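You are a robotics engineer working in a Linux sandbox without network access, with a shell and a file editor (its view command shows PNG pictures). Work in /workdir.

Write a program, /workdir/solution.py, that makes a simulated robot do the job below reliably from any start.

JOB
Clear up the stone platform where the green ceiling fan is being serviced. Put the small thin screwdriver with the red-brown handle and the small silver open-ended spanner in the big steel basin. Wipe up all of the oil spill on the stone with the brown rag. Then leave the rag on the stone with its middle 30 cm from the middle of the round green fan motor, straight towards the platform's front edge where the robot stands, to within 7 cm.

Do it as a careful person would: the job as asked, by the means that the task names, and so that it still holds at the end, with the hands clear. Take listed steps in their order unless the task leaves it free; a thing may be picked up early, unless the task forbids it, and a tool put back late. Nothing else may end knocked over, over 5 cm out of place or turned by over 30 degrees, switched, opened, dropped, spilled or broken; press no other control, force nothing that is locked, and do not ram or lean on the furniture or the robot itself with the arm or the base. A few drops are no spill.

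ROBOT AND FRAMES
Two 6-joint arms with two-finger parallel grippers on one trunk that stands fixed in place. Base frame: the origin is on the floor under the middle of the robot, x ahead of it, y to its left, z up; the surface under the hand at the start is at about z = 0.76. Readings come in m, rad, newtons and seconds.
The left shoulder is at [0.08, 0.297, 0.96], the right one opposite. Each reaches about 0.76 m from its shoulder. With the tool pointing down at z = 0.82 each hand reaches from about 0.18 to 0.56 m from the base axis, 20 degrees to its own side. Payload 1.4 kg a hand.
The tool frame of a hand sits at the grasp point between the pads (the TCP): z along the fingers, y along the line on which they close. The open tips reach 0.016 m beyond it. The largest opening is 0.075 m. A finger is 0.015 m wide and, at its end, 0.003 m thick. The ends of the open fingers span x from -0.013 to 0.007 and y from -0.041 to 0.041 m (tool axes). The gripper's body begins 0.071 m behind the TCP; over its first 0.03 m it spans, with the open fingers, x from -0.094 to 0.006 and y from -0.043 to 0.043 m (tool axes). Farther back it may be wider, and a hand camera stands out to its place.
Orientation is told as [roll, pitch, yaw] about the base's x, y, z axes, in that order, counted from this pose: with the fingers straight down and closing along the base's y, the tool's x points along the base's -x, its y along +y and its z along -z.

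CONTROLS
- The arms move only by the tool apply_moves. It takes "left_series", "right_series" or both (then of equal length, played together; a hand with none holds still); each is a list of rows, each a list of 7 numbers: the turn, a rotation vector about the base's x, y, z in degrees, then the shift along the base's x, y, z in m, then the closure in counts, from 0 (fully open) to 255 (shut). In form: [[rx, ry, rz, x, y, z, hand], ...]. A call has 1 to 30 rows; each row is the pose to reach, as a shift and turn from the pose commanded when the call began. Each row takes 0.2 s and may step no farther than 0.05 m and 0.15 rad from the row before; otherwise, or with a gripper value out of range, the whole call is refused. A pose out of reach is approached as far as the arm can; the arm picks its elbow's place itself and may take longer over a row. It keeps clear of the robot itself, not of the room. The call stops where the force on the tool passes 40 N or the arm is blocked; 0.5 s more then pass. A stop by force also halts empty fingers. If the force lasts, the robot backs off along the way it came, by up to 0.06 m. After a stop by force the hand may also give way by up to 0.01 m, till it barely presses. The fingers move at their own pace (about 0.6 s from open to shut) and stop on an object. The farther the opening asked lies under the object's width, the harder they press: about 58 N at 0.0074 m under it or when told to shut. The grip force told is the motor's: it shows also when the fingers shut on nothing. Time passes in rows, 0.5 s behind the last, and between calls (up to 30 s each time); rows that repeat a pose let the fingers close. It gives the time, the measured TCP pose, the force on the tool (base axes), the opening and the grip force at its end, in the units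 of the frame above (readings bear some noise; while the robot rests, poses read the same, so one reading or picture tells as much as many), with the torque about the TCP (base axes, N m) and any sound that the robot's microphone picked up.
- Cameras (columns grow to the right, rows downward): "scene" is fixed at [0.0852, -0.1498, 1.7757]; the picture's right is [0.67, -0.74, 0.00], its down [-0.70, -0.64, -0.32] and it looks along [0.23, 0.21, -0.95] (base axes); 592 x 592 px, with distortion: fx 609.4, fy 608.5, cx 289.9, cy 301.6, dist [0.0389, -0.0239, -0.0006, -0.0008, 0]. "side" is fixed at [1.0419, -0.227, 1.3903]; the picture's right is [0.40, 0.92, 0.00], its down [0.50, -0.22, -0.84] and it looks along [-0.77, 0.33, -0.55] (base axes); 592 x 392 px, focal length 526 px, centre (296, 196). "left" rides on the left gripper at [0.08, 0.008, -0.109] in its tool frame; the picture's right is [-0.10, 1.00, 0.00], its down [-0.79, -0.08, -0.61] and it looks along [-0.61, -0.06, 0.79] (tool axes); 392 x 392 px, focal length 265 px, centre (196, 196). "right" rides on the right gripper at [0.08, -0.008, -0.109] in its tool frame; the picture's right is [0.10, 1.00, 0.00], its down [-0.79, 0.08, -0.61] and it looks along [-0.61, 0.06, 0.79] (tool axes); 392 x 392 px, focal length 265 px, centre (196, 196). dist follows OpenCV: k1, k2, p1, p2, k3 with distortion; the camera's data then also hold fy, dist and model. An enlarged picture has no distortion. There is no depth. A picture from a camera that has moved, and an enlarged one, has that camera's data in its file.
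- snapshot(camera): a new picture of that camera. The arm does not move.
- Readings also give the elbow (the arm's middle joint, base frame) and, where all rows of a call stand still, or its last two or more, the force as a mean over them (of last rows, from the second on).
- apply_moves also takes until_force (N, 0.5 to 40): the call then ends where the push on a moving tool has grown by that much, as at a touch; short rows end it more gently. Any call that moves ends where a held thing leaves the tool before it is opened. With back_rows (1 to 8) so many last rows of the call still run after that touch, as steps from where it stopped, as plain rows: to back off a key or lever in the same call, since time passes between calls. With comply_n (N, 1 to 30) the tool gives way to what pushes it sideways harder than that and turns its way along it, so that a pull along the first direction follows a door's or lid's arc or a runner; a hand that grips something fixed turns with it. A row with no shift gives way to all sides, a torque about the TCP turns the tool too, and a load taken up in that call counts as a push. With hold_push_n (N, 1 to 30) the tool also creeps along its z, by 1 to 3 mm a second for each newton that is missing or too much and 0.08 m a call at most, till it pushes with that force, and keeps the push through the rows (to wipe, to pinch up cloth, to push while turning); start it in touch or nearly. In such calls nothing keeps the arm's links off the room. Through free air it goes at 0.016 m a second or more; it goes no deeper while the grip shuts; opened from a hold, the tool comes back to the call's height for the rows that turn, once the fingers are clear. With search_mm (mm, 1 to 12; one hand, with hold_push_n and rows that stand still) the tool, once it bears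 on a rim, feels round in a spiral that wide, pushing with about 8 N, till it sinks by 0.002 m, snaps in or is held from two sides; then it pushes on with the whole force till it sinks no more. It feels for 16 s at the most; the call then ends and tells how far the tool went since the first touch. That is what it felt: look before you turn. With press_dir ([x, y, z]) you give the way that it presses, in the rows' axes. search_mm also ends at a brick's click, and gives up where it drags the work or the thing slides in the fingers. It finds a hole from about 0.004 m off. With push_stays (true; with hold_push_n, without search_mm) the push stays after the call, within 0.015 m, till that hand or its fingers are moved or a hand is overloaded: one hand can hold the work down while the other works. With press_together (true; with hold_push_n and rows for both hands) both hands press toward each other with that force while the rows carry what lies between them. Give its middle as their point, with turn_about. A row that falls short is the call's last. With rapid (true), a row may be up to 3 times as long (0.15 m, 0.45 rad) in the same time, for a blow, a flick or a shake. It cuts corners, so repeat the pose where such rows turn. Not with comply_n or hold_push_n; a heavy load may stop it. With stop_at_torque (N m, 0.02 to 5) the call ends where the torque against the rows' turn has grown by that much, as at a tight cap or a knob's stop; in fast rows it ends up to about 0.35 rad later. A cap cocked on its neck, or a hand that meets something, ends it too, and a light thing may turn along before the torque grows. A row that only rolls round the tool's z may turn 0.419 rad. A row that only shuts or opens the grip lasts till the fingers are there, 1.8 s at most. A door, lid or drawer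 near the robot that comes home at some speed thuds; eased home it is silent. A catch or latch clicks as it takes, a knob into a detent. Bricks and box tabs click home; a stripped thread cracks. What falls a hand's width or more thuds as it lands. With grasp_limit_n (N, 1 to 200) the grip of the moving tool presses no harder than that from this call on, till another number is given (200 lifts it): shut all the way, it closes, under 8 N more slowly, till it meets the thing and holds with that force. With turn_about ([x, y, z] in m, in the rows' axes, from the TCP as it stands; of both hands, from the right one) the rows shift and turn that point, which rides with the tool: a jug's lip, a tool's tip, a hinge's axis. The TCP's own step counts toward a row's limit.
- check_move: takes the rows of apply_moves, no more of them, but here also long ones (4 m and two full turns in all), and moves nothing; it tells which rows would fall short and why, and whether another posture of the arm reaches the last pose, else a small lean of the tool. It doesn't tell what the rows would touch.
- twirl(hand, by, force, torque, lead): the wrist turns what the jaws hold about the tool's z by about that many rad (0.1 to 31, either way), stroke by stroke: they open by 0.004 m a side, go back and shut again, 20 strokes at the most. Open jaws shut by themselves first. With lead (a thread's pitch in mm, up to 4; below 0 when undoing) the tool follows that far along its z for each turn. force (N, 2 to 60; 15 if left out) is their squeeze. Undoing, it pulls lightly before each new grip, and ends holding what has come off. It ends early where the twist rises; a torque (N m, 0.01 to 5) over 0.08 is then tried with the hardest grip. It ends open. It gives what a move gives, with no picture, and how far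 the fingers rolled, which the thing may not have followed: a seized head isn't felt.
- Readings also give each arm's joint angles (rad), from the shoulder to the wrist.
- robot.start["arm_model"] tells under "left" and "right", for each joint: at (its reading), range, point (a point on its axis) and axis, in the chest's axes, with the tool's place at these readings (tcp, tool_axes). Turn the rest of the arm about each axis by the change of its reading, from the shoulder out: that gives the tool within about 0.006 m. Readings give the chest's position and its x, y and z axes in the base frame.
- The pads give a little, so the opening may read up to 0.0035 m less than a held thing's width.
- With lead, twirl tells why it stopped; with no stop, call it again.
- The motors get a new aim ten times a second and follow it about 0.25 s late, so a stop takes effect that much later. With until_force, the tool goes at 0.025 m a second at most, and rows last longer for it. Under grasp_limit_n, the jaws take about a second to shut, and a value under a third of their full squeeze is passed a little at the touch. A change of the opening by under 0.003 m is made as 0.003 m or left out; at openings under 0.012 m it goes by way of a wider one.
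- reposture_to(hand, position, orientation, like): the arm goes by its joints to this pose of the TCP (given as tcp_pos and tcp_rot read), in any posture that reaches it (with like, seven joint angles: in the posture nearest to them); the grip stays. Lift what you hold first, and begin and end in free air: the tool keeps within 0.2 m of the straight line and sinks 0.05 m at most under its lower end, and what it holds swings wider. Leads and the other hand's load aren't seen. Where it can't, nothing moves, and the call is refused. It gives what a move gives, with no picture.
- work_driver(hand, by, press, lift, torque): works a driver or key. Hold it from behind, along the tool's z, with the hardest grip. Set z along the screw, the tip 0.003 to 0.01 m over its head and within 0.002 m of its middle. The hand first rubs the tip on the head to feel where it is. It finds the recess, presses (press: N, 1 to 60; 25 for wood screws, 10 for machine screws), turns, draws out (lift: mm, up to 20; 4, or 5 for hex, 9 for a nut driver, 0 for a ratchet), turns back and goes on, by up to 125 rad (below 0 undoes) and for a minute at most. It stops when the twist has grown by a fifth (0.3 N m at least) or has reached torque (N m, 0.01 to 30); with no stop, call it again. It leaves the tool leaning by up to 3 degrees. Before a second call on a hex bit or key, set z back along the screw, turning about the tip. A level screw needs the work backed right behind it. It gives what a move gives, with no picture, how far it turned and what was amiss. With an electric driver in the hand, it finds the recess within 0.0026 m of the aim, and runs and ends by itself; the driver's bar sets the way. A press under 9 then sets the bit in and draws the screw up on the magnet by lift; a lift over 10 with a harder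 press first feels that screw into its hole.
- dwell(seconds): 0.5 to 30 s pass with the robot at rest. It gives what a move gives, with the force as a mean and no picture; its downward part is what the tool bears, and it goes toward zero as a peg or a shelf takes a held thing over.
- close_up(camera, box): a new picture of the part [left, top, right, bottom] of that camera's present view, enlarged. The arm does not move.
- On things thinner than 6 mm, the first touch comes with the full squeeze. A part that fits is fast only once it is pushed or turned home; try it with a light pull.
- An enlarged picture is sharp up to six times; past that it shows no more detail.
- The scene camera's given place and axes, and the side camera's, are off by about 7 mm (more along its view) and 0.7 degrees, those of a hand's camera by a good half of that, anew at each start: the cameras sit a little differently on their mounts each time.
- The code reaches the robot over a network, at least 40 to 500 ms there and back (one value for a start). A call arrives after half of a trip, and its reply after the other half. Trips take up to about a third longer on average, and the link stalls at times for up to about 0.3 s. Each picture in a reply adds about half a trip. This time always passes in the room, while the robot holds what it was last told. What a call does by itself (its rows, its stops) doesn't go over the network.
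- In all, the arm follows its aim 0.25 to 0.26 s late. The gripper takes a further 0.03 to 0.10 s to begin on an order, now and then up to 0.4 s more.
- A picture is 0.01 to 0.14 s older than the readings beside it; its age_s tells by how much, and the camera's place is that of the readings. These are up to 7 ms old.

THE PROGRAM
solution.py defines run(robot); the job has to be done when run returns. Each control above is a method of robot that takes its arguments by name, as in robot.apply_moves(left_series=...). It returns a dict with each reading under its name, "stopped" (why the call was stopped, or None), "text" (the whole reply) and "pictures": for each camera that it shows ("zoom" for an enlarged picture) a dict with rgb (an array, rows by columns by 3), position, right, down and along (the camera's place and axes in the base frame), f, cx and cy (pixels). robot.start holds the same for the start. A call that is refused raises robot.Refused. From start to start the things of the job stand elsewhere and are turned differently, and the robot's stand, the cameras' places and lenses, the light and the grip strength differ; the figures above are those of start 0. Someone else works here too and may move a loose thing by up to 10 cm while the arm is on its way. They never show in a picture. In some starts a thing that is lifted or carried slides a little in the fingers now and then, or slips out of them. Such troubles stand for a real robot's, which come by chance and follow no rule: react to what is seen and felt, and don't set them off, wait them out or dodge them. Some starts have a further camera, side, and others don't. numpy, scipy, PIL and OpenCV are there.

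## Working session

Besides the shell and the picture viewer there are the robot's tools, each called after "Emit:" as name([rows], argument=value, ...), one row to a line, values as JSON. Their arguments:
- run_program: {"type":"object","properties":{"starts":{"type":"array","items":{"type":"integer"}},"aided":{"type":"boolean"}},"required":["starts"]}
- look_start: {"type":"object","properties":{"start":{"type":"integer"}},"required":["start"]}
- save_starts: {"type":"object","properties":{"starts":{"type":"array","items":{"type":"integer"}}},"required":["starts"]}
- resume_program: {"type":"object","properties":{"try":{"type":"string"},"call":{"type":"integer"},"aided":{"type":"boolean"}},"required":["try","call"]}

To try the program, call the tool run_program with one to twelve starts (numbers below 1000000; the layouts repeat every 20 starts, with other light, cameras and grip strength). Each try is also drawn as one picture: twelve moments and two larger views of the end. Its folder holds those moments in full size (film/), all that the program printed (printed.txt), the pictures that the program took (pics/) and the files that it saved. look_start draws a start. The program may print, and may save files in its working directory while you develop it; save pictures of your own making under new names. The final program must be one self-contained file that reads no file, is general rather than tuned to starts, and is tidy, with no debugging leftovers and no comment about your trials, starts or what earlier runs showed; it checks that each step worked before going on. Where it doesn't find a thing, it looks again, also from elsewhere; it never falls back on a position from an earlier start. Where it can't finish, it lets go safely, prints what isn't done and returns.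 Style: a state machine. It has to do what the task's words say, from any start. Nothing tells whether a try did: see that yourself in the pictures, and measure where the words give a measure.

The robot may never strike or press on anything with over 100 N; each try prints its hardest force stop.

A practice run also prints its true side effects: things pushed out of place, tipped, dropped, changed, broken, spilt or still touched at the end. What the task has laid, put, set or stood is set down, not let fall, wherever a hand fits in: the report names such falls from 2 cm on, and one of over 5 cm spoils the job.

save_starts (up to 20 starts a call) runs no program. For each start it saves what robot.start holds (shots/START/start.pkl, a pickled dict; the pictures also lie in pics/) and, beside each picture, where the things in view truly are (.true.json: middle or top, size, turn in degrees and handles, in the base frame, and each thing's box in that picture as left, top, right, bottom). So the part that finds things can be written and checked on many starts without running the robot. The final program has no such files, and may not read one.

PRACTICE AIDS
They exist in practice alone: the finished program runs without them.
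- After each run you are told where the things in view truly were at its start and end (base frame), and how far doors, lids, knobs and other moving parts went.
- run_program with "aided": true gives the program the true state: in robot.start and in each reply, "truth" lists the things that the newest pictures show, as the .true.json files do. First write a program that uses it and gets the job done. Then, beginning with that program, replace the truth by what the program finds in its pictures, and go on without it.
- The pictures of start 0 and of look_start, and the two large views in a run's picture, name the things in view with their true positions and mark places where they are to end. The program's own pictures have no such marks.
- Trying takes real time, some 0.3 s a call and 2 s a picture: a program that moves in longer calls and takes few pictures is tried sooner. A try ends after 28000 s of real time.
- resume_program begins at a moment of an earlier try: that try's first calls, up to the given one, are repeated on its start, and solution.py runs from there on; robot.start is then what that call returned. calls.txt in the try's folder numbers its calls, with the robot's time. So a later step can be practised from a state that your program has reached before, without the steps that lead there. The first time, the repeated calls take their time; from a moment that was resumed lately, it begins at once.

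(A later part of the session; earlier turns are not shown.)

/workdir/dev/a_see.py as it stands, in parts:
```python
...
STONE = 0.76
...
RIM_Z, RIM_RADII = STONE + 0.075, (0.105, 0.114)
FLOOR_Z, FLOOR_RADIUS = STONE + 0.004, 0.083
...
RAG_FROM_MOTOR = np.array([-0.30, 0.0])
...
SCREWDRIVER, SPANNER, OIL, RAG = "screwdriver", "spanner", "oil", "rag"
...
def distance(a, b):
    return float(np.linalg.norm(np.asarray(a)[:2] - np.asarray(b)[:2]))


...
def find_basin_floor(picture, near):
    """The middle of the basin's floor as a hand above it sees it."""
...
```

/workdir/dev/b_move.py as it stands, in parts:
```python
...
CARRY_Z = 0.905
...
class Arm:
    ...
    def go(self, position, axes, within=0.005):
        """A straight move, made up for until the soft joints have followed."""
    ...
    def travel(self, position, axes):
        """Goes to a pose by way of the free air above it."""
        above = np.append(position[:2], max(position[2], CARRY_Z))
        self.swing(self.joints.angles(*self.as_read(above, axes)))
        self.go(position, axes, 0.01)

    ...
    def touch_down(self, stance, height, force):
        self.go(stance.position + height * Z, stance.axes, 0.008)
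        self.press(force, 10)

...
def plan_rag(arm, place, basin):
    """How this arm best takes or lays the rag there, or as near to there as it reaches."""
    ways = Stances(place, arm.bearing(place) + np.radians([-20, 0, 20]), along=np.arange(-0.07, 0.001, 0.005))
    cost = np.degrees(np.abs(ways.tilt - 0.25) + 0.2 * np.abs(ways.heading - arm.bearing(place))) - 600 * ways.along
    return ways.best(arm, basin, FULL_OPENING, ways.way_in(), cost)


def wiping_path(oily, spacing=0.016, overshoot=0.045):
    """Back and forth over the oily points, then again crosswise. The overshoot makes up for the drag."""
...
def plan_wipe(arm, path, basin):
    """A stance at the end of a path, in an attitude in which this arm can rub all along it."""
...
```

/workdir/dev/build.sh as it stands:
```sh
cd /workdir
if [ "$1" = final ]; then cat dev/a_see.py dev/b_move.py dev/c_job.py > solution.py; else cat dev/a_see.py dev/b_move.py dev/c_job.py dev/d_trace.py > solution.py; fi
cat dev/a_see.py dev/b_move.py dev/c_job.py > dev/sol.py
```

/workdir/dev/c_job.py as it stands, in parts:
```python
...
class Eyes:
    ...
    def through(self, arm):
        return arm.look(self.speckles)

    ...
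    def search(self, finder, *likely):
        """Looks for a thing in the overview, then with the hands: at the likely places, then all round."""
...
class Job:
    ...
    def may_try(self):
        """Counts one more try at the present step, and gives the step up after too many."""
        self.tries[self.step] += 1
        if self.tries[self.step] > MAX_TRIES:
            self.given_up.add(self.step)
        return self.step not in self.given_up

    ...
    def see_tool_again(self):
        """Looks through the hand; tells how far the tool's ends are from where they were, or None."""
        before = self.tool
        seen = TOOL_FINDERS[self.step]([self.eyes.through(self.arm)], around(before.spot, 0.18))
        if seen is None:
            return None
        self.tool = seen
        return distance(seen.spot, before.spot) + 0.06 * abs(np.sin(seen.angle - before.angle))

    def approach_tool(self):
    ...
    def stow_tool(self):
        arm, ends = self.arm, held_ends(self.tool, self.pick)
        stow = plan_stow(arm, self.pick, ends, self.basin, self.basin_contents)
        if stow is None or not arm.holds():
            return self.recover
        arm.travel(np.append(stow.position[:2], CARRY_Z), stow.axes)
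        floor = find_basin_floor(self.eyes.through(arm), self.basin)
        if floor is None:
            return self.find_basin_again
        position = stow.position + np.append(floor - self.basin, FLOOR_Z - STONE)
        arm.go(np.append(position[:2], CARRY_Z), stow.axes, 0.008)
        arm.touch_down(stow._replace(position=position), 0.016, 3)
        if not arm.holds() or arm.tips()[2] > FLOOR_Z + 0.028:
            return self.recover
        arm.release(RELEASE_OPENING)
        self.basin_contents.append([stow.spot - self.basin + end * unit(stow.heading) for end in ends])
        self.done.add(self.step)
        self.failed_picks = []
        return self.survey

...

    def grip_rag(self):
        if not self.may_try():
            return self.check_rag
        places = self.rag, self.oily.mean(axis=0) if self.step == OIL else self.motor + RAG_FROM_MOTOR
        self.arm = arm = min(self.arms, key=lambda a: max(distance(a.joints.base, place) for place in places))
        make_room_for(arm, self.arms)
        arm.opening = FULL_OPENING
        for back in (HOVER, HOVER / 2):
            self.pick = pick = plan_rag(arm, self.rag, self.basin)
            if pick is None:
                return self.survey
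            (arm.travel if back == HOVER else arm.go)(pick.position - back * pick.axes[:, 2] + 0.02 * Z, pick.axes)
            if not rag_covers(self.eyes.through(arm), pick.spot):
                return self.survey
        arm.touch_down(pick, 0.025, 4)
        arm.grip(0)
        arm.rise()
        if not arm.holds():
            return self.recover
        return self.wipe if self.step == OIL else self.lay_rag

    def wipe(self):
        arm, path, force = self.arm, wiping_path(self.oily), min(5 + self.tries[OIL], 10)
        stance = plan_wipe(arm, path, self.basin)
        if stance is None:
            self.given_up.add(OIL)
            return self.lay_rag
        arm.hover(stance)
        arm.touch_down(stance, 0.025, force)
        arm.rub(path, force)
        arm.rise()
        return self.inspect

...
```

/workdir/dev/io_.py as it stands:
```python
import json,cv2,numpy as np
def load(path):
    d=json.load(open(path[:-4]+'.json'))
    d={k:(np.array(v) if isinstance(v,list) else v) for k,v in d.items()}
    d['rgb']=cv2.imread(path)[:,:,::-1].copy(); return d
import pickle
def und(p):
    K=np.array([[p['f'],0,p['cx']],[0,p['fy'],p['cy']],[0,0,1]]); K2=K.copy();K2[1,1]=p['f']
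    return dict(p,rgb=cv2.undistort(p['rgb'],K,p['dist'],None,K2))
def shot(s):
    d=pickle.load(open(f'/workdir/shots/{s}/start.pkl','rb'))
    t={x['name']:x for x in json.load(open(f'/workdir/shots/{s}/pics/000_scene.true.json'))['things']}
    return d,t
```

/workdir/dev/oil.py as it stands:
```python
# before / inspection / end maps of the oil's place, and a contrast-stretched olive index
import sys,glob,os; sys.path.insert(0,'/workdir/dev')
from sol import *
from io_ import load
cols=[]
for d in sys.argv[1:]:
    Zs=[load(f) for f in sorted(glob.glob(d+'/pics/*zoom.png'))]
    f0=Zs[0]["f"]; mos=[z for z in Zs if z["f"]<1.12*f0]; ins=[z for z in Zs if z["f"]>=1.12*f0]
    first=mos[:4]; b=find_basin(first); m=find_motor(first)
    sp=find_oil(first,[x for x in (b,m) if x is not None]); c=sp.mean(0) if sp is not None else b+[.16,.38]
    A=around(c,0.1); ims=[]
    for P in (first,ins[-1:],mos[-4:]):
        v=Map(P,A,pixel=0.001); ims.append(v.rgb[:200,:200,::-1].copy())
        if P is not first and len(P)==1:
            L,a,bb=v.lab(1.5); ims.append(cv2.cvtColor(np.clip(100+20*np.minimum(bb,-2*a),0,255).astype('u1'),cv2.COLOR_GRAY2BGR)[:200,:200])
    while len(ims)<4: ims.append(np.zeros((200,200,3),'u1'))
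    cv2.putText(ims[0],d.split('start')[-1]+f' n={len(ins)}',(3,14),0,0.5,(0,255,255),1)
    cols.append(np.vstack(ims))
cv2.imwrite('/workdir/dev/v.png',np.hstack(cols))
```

Emit:
run_program(starts=[62,68,73,74,77,78])

```text
start 62: the program ran to its end; ended at 148 s after 103 calls; force stops 0; side effects: none; picture: runs/009_start62/film.png
truly, at the start (base frame, m): small spanner middle [0.483, -0.034, 0.762], turned 117.0 degrees; steel basin middle [0.29, -0.18, 0.797], turned -90.0 degrees; small screwdriver middle [0.232, 0.089, 0.765], turned -162.0 degrees; brown rag middle [0.617, 0.0, 0.774], its own corners [[0.55, 0.093, 0.761], [0.546, -0.057, 0.761], [0.664, -0.051, 0.761], [0.697, 0.015, 0.761]], 45% lying open; platform middle top [0.5, 0.2, 0.76], turned -90.0 degrees; pry bar middle [0.458, -0.337, 0.767], turned -162.0 degrees; red pliers handle middle [0.568, -0.303, 0.773], turned to -0.0 degrees (shut 0.0, open 32.0); red pliers middle [0.56, -0.28, 0.77], turned -179.0 degrees; blue pliers handle middle [0.586, -0.24, 0.766], turned to 0.0 degrees (shut 0.0, open 32.0); blue pliers middle [0.571, -0.228, 0.766], turned -159.0 degrees; wire connector middle [0.685, -0.255, 0.772], turned -90.0 degrees; old bearing middle [0.681, -0.225, 0.769], turned -90.0 degrees; plastic jar middle [0.715, -0.233, 0.85], turned -90.0 degrees; centre punch middle [0.71, -0.235, 0.802], turned 104.0 degrees; hex nut middle [0.704, -0.267, 0.767], turned -65.0 degrees; green screwdriver middle [0.724, -0.231, 0.814], turned 103.0 degrees
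truly, at the end (base frame, m): small spanner middle [0.265, -0.177, 0.766], turned -90.0 degrees; steel basin middle [0.29, -0.18, 0.797], turned -90.0 degrees; small screwdriver middle [0.294, -0.176, 0.769], turned -87.0 degrees; brown rag middle [0.487, 0.09, 0.775], its own corners [[0.381, 0.087, 0.761], [0.418, 0.029, 0.762], [0.517, 0.059, 0.761], [0.529, 0.119, 0.763]], 46% lying open; platform middle top [0.5, 0.2, 0.76], turned -90.0 degrees; steel parts dish middle [0.27, -0.77, 0.781], turned -90.0 degrees; pry bar middle [0.458, -0.337, 0.767], turned -162.0 degrees; parts case latch middle [0.357, 0.816, 0.81], turned to -0.0 degrees (shut 0.0, open 90.0); hex nut middle [0.433, 0.828, 0.767], turned -90.0 degrees; red pliers handle middle [0.568, -0.303, 0.773], turned to -0.0 degrees (shut 0.0, open 32.0); parts case lid middle [0.394, 0.9, 0.825], turned to -0.0 degrees (shut 0.0, open 115.0)
truly, parts that move: red pliers handle turns from 0 (shut) to 32 (open) degrees: -0 at the start, -0 to -0 on the way, -0 at the end; blue pliers handle turns from 0 (shut) to 32 (open) degrees: 0 at the start, 0 to 0 on the way, 0 at the end; parts case latch turns from 0 (shut) to 90 (open) degrees: -0 at the start, -0 to -0 on the way, -0 at the end; parts case lid turns from 0 (shut) to 115 (open) degrees: -0 at the start, -0 to -0 on the way, -0 at the end; green motor shaft turns from 0 (shut) to 360 (open) degrees: -0 at the start, -0 to -0 on the way, -0 at the end
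Not done: the oil is not all wiped up.

start 68: the program ran to its end; ended at 159 s after 95 calls; force stops 0; side effects: none; picture: runs/009_start68/film.png
truly, at the start (base frame, m): small spanner middle [0.458, -0.131, 0.762], turned -92.0 degrees; steel basin middle [0.29, -0.18, 0.797], turned -90.0 degrees; small screwdriver middle [0.322, 0.042, 0.765], turned 138.0 degrees; brown rag middle [0.617, 0.0, 0.774], its own corners [[0.55, 0.093, 0.761], [0.546, -0.058, 0.761], [0.664, -0.052, 0.761], [0.697, 0.015, 0.761]], 45% lying open; platform middle top [0.5, 0.2, 0.76], turned -90.0 degrees; pry bar middle [0.458, -0.338, 0.767], turned -162.0 degrees; red pliers handle middle [0.568, -0.303, 0.773], turned to -0.0 degrees (shut 0.0, open 32.0); red pliers middle [0.56, -0.28, 0.77], turned -179.0 degrees
truly, at the end (base frame, m): small spanner middle [0.315, -0.182, 0.769], turned -98.0 degrees; steel basin middle [0.29, -0.18, 0.797], turned -90.0 degrees; small screwdriver middle [0.294, -0.175, 0.77], turned -59.0 degrees; brown rag middle [0.492, 0.095, 0.774], its own corners [[0.379, 0.154, 0.774], [0.42, 0.086, 0.761], [0.523, 0.023, 0.761], [0.531, 0.106, 0.764]], 34% lying open; platform middle top [0.5, 0.2, 0.76], turned -90.0 degrees; steel parts dish middle [0.27, -0.77, 0.781], turned -90.0 degrees; pry bar middle [0.458, -0.338, 0.767], turned -162.0 degrees; red pliers handle middle [0.568, -0.303, 0.773], turned to -0.0 degrees (shut 0.0, open 32.0)
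truly, parts that move: red pliers handle turns from 0 (shut) to 32 (open) degrees: -0 at the start, -0 to -0 on the way, -0 at the end; blue pliers handle turns from 0 (shut) to 32 (open) degrees: 0 at the start, 0 to 0 on the way, 0 at the end; green motor shaft turns from 0 (shut) to 360 (open) degrees: -0 at the start, -0 to -0 on the way, -0 at the end
The job is done.

start 73: the program ran to its end; ended at 209 s after 129 calls; force stops 0; side effects: none; picture: runs/009_start73/film.png
truly, at the start (base frame, m): small spanner middle [0.558, 0.103, 0.762], turned 84.0 degrees; steel basin middle [0.39, -0.13, 0.797], turned -90.0 degrees; small screwdriver middle [0.406, 0.206, 0.765], turned 117.0 degrees; brown rag middle [0.717, 0.05, 0.774], its own corners [[0.65, 0.143, 0.761], [0.646, -0.007, 0.761], [0.764, -0.001, 0.761], [0.797, 0.065, 0.761]], 45% lying open; platform middle top [0.6, 0.25, 0.76], turned -90.0 degrees; pry bar middle [0.558, -0.287, 0.767], turned -162.0 degrees; red pliers handle middle [0.668, -0.253, 0.773], turned to -0.0 degrees (shut 0.0, open 32.0); red pliers middle [0.66, -0.23, 0.77], turned -179.0 degrees; blue pliers handle middle [0.686, -0.19, 0.766], turned to 0.0 degrees (shut 0.0, open 32.0); blue pliers middle [0.671, -0.178, 0.766], turned -159.0 degrees; wire connector middle [0.785, -0.205, 0.772], turned -90.0 degrees; old bearing middle [0.781, -0.175, 0.769], turned -90.0 degrees; hex nut middle [0.804, -0.217, 0.767], turned -65.0 degrees; centre punch middle [0.81, -0.185, 0.802], turned 104.0 degrees; plastic jar middle [0.815, -0.183, 0.85], turned -90.0 degrees; green screwdriver middle [0.824, -0.181, 0.814], turned 103.0 degrees
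truly, at the end (base frame, m): small spanner middle [0.409, -0.148, 0.766], turned 47.0 degrees; steel basin middle [0.39, -0.13, 0.797], turned -90.0 degrees; small screwdriver middle [0.383, -0.108, 0.769], turned -150.0 degrees; brown rag middle [0.591, 0.149, 0.781], its own corners [[0.546, 0.203, 0.77], [0.507, 0.111, 0.788], [0.611, 0.172, 0.762], [0.591, 0.156, 0.774]], 19% lying open; platform middle top [0.6, 0.25, 0.76], turned -90.0 degrees; steel parts dish middle [0.37, -0.72, 0.781], turned -90.0 degrees
truly, parts that move: red pliers handle turns from 0 (shut) to 32 (open) degrees: -0 at the start, -0 to -0 on the way, -0 at the end; blue pliers handle turns from 0 (shut) to 32 (open) degrees: 0 at the start, 0 to 0 on the way, 0 at the end; second middle drawer unit drawer slides from 0 (shut) to 455 (open) mm: 0 at the start, 0 to 0 on the way, 0 at the end; green motor shaft turns from 0 (shut) to 360 (open) degrees: -0 at the start, -0 to -0 on the way, -0 at the end
The job is done.

start 74: the program ran to its end; ended at 173 s after 106 calls; force stops 0; side effects: none; picture: runs/009_start74/film.png
truly, at the start (base frame, m): small spanner middle [0.51, -0.046, 0.762], turned -123.0 degrees; steel basin middle [0.34, -0.13, 0.797], turned -90.0 degrees; small screwdriver middle [0.373, 0.14, 0.765], turned -129.0 degrees; brown rag middle [0.667, 0.049, 0.774], its own corners [[0.6, 0.143, 0.761], [0.596, -0.008, 0.761], [0.714, -0.002, 0.761], [0.747, 0.065, 0.761]], 45% lying open; platform middle top [0.55, 0.25, 0.76], turned -90.0 degrees; pry bar middle [0.508, -0.288, 0.767], turned -162.0 degrees
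truly, at the end (base frame, m): small spanner middle [0.336, -0.109, 0.766], turned -165.0 degrees; steel basin middle [0.34, -0.13, 0.797], turned -90.0 degrees; small screwdriver middle [0.344, -0.134, 0.769], turned -157.0 degrees; brown rag middle [0.537, 0.138, 0.774], its own corners [[0.423, 0.18, 0.77], [0.449, 0.119, 0.761], [0.605, 0.072, 0.764], [0.582, 0.173, 0.761]], 31% lying open; platform middle top [0.55, 0.25, 0.76], turned -90.0 degrees; steel parts dish middle [0.32, -0.72, 0.781], turned -90.0 degrees; pry bar middle [0.508, -0.288, 0.767], turned -162.0 degrees; grease tin middle [0.36, -0.88, 0.776], turned -90.0 degrees
truly, parts that move: blue pliers handle turns from 0 (shut) to 32 (open) degrees: 0 at the start, 0 to 0 on the way, 0 at the end; red pliers handle turns from 0 (shut) to 32 (open) degrees: -0 at the start, -0 to -0 on the way, -0 at the end; parts case latch turns from 0 (shut) to 90 (open) degrees: -0 at the start, -0 to -0 on the way, -0 at the end; green motor shaft turns from 0 (shut) to 360 (open) degrees: -0 at the start, -0 to -0 on the way, -0 at the end
The job is done.

start 77: the program ran to its end; ended at 159 s after 100 calls; force stops 0; side effects: none; picture: runs/009_start77/film.png
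truly, at the start (base frame, m): small spanner middle [0.577, 0.17, 0.762], turned 72.0 degrees; steel basin middle [0.39, -0.08, 0.797], turned -90.0 degrees; small screwdriver middle [0.47, 0.101, 0.765], turned -50.0 degrees; brown rag middle [0.717, 0.099, 0.774], its own corners [[0.65, 0.193, 0.761], [0.646, 0.042, 0.761], [0.764, 0.048, 0.761], [0.797, 0.115, 0.761]], 45% lying open; platform middle top [0.6, 0.3, 0.76], turned -90.0 degrees; pry bar middle [0.558, -0.238, 0.767], turned -162.0 degrees
truly, at the end (base frame, m): small spanner middle [0.362, -0.075, 0.766], turned 60.0 degrees; steel basin middle [0.385, -0.087, 0.797], turned -91.0 degrees; small screwdriver middle [0.384, -0.118, 0.769], turned -137.0 degrees; brown rag middle [0.587, 0.193, 0.776], its own corners [[0.483, 0.235, 0.767], [0.495, 0.189, 0.761], [0.609, 0.141, 0.768], [0.63, 0.219, 0.761]], 32% lying open; platform middle top [0.6, 0.3, 0.76], turned -90.0 degrees; steel parts dish middle [0.37, -0.67, 0.781], turned -90.0 degrees; grease tin middle [0.41, -0.83, 0.776], turned -90.0 degrees; dusting brush middle [0.29, -0.89, 0.768], turned 82.0 degrees
truly, parts that move: blue pliers handle turns from 0 (shut) to 32 (open) degrees: 0 at the start, 0 to 0 on the way, 0 at the end; second middle drawer unit drawer slides from 0 (shut) to 455 (open) mm: 0 at the start, 0 to 0 on the way, 0 at the end; red pliers handle turns from 0 (shut) to 32 (open) degrees: -0 at the start, -0 to -0 on the way, -0 at the end; third middle drawer unit drawer slides from 0 (shut) to 455 (open) mm: 0 at the start, 0 to 0 on the way, 0 at the end; green motor shaft turns from 0 (shut) to 360 (open) degrees: -0 at the start, -0 to -0 on the way, -0 at the end
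The job is done.

start 78: the program ran to its end; ended at 282 s after 136 calls; force stops 0; side effects: none; picture: runs/009_start78/film.png
truly, at the start (base frame, m): small spanner middle [0.57, -0.054, 0.762], turned 61.0 degrees; steel basin middle [0.39, -0.13, 0.797], turned -90.0 degrees; small screwdriver middle [0.309, 0.083, 0.765], turned 147.0 degrees; brown rag middle [0.717, 0.049, 0.774], its own corners [[0.65, 0.143, 0.761], [0.646, -0.008, 0.761], [0.764, -0.002, 0.761], [0.797, 0.065, 0.761]], 45% lying open; platform middle top [0.6, 0.25, 0.76], turned -90.0 degrees; pry bar middle [0.558, -0.288, 0.767], turned -162.0 degrees
truly, at the end (base frame, m): small spanner middle [0.378, -0.145, 0.768], turned -47.0 degrees; steel basin middle [0.389, -0.131, 0.797], turned -90.0 degrees; small screwdriver middle [0.389, -0.128, 0.77], turned -61.0 degrees; brown rag middle [0.593, 0.14, 0.779], its own corners [[0.549, 0.189, 0.792], [0.519, 0.148, 0.789], [0.624, 0.139, 0.762], [0.574, 0.15, 0.763]], 17% lying open; platform middle top [0.6, 0.25, 0.76], turned -90.0 degrees; steel parts dish middle [0.37, -0.72, 0.781], turned -90.0 degrees; pry bar middle [0.558, -0.288, 0.767], turned -162.0 degrees
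truly, parts that move: second middle drawer unit drawer slides from 0 (shut) to 455 (open) mm: 0 at the start, 0 to 0 on the way, 0 at the end; blue pliers handle turns from 0 (shut) to 32 (open) degrees: 0 at the start, 0 to 0 on the way, 0 at the end; third middle drawer unit drawer slides from 0 (shut) to 455 (open) mm: 0 at the start, 0 to 0 on the way, 0 at the end; red pliers handle turns from 0 (shut) to 32 (open) degrees: -0 at the start, -0 to -0 on the way, -0 at the end; green motor shaft turns from 0 (shut) to 360 (open) degrees: -0 at the start, -0 to -0 on the way, -0 at the end
The job is done.
```

```bash
cd /workdir; grep -A32 "find_motor" runs/009_start62/log.txt | grep -v look | head -30 | cut -c1-130; for s in 68 73 74 77 78; do echo "== $s"; grep -E "residue|no fit|note|!!|None|recover|pick_tool -> app|again" runs/009_start$s/log.txt | grep -v finish | cut -c1-200; done; echo; grep -B1 -A22 "plan_pick" runs/009_start77/log.txt | grep -E "press|grip|floor|look|stow left" | cut -c1-130 | head -30; python3 dev/oil.py runs/009_start*
```

```text
    find_motor [0.792, 0.076]
    find_oil <865 pts [0.416 0.142] [0.474 0.216]>
    find_rag [0.609, -0.016]
107.8 cpu14 check_oil -> grip_rag
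    plan_rag right St(c22 [0.609, -0.016] h27 t36 l0 a0.000)
    plan_rag right St(c22 [0.609, -0.016] h27 t36 l0 a0.000)
      press right tips [0.617, -0.01, 0.771] F [-2.5, -0.9, 4.1] w 0.0751
      grip right tips [0.618, -0.009, 0.771] F [1.7, -0.2, 3.1] w 0.0032
133.5 cpu15 grip_rag -> wipe
    plan_wipe right None
133.5 cpu15 wipe -> lay_rag
    plan_rag right St(c14 [0.492, 0.076] h41 t28 l0 a0.000)
      grip right tips [0.493, 0.077, 0.771] F [-5.8, -4.1, 1.1] w 0.0748
141.5 cpu15 lay_rag -> survey
    find_basin [0.286, -0.196]
147.3 cpu17 survey -> check_tools
    find_screwdriver Tool([0.288, -0.171],-87)
    find_spanner None
147.3 cpu18 check_tools -> check_oil
    find_motor [0.792, 0.076]
    find_rag [0.486, 0.067]
147.3 cpu18 check_oil -> check_rag
147.3 cpu18 check_rag -> finish
147.3 cpu18 finish -> None
== 68
    find_residue []
== 73
    find_spanner None
    find_residue []
    find_spanner None
    find_spanner None
== 74
    find_spanner None
    find_motor None
    find_residue []
    find_spanner None
    find_motor None
== 77
    find_spanner None
    find_residue []
    find_spanner None
== 78
    plan_pick left None
    find_spanner None
    find_residue <72 pts [0.53  0.262] [0.543 0.268]>
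    find_residue []
    find_spanner None
    find_spanner None

    plan_stow left St(c11 [0.362, -0.066] h-15 t8 l0 a-0.020)
      look left shift [-11.   1.  -0.] twist [ 0.9  1.3 -0.6]
    plan_stow left St(c10 [0.362, -0.066] h-15 t8 l0 a-0.020)
      look left shift [-11.   1.  -1.] twist [ 0.8  1.4 -0.7]
      press left tips [0.451, 0.105, 0.76] F [-1.2, 1.6, 4.2] w 0.036
      grip left tips [0.45, 0.104, 0.76] F [0.0, 0.2, 4.8] w 0.02
      press left tips [0.45, 0.104, 0.76] F [0.6, 0.5, 6.2] w 0.02
      grip left tips [0.45, 0.103, 0.76] F [2.2, -0.8, 5.5] w 0.0086
    plan_stow left St(c37 [0.377, -0.122] h-135 t12 l8 a0.020)
      look left shift [-6.  1. -4.] twist [ 1.7  0.9 -0.6]
    find_basin_floor [0.376, -0.092]
      press left tips [0.38, -0.123, 0.767] F [0.7, -0.6, 4.1] w 0.0086
      grip left tips [0.383, -0.125, 0.768] F [0.4, -0.6, 1.0] w 0.0236
    plan_stow left St(c44 [0.353, -0.085] h-120 t8 l0 a-0.000)
      look left shift [-8.  1. -2.] twist [ 0.4  1.8 -0.6]
    plan_stow left St(c45 [0.353, -0.085] h-120 t8 l0 a-0.000)
      look left shift [-7.  0. -3.] twist [ 0.4  1.8 -0.7]
      press left tips [0.572, 0.158, 0.76] F [0.6, -0.2, 5.0] w 0.0356
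      grip left tips [0.568, 0.16, 0.759] F [-1.7, 1.2, 5.3] w 0.0198
      press left tips [0.568, 0.16, 0.759] F [-1.5, 0.7, 6.0] w 0.0198
      grip left tips [0.567, 0.16, 0.758] F [-0.4, 0.3, 5.5] w 0.0092
    plan_stow left St(c45 [0.353, -0.085] h-120 t8 l0 a-0.000)
      look left shift [-2.  2. -5.] twist [ 1.6  2.9 -0.9]
    find_basin_floor [0.37, -0.098]
      press left tips [0.351, -0.088, 0.77] F [-0.6, 1.6, 3.7] w 0.009
      grip left tips [0.352, -0.088, 0.771] F [-1.1, 1.9, -0.5] w 0.024
```

View /workdir/dev/v.png

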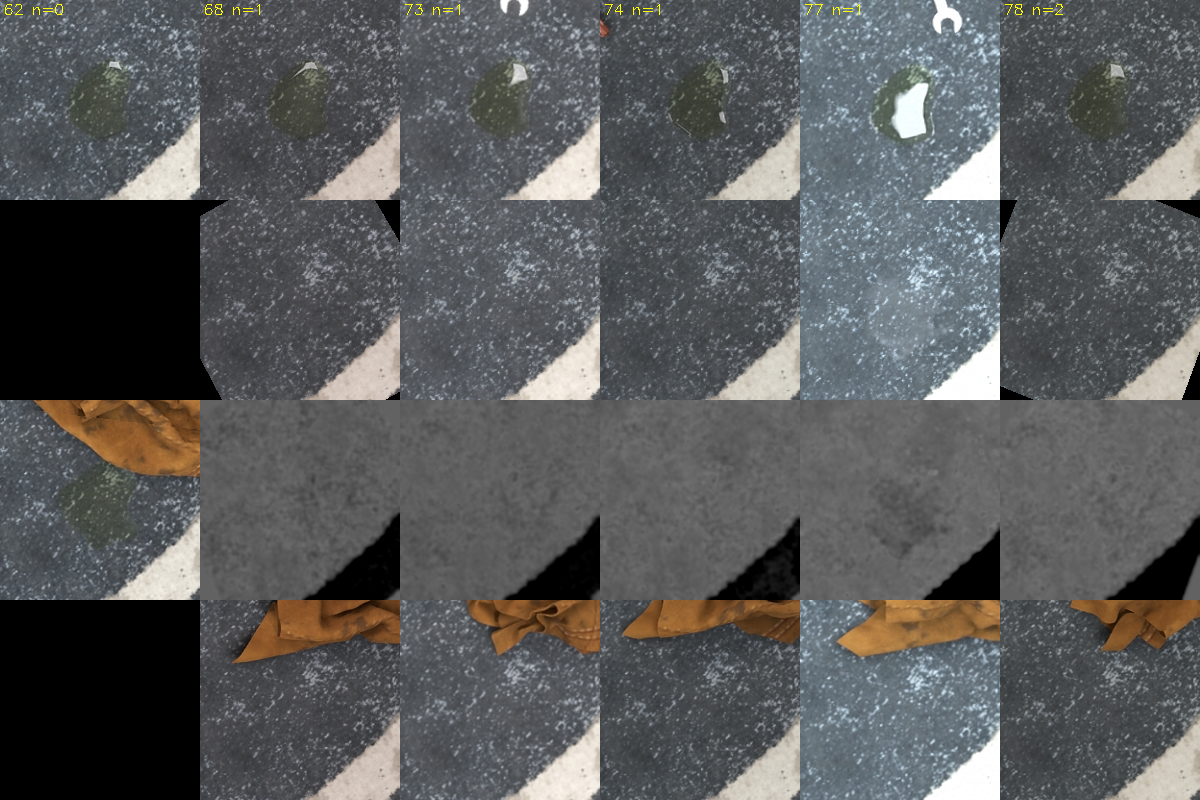

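```bash
cd /workdir; python3 - <<'E'
s=open('dev/c_job.py').read()
s=s.replace('''        self.tool = seen
        return distance(seen.spot, before.spot) + 0.06 * abs(np.sin(seen.angle - before.angle))
''','''        # One end may be out of a close view, so which end is ahead is kept from the overview.
        turned = (seen.angle - before.angle + np.pi / 2) % np.pi - np.pi / 2
        self.tool = seen._replace(angle=before.angle + turned)
        return distance(seen.spot, before.spot) + 0.06 * abs(turned)
''')
s=s.replace('''    def grip_rag(self):
        if not self.may_try():
            return self.check_rag
        places = self.rag, self.oily.mean(axis=0) if self.step == OIL else self.motor + RAG_FROM_MOTOR
        self.arm = arm = min(self.arms, key=lambda a: max(distance(a.joints.base, place) for place in places))
''','''    def rag_cost(self, arm):
        """How hard it is for this arm to take the rag and do the present step with it."""
        take = plan_rag(arm, self.rag, self.basin)
        use = (plan_wipe(arm, wiping_path(self.oily), self.basin) if self.step == OIL
               else plan_rag(arm, self.motor + RAG_FROM_MOTOR, self.basin))
        return (take.cost if take else np.inf) + (use.cost if use else 1000)

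    def grip_rag(self):
        if not self.may_try():
            return self.check_rag
        self.arm = arm = min(self.arms, key=self.rag_cost)
''')
s=s.replace('''        if stance is None:
            self.given_up.add(OIL)
            return self.lay_rag
''','''        if stance is None:
            return self.lay_rag
''')
s=s.replace('''        arm.travel(np.append(stow.position[:2], CARRY_Z), stow.axes)
        floor = find_basin_floor(self.eyes.through(arm), self.basin)
        if floor is None:
            return self.find_basin_again
        position = stow.position + np.append(floor - self.basin, FLOOR_Z - STONE)
        arm.go(np.append(position[:2], CARRY_Z), stow.axes, 0.008)
        arm.touch_down(stow._replace(position=position), 0.016, 3)
''','''        position = stow.position
        for move, height in ((arm.travel, CARRY_Z), (arm.go, RIM_Z + 0.03)):
            move(np.append(position[:2], height), stow.axes)
            floor = find_basin_floor(self.eyes.through(arm), self.basin)
            if floor is None:
                return self.find_basin_again
            position = stow.position + np.append(floor - self.basin, FLOOR_Z - STONE)
        arm.touch_down(stow._replace(position=position), 0.016, 3)
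''')
open('dev/c_job.py','w').write(s)
E
sh dev/build.sh
cat > dev/sum.py <<'E'
# compact summary of runs: unusual trace lines
import sys,re,os
for d in sys.argv[1:]:
    f=d+'/log.txt'
    if not os.path.exists(f): continue
    L=open(f).read().split('\n')
    st=[l.split()[2] for l in L if ' -> ' in l and not l.startswith('  ')]
    ab={'survey':'S','check_tools':'','approach_tool':'a','pick_tool':'p','stow_tool':'s','check_oil':'','check_rag':'','grip_rag':'g','wipe':'w','inspect':'i','lay_rag':'l','recover':'R','finish':'F','find_basin_again':'B','abandon':'X','rake_tool':'K','rake':'K'}
    odd=[l.strip()[:170] for l in L if re.search(r'!!|note|residue <|floor None|find_rag None|find_oil None|find_basin None|plan_(rag|wipe) left None',l)]
    print(d.split('start')[1],''.join(ab.get(s,s) for s in st),'nofit',sum('no fit' in l for l in L),odd or '')
E
```

```text
(no output)
```

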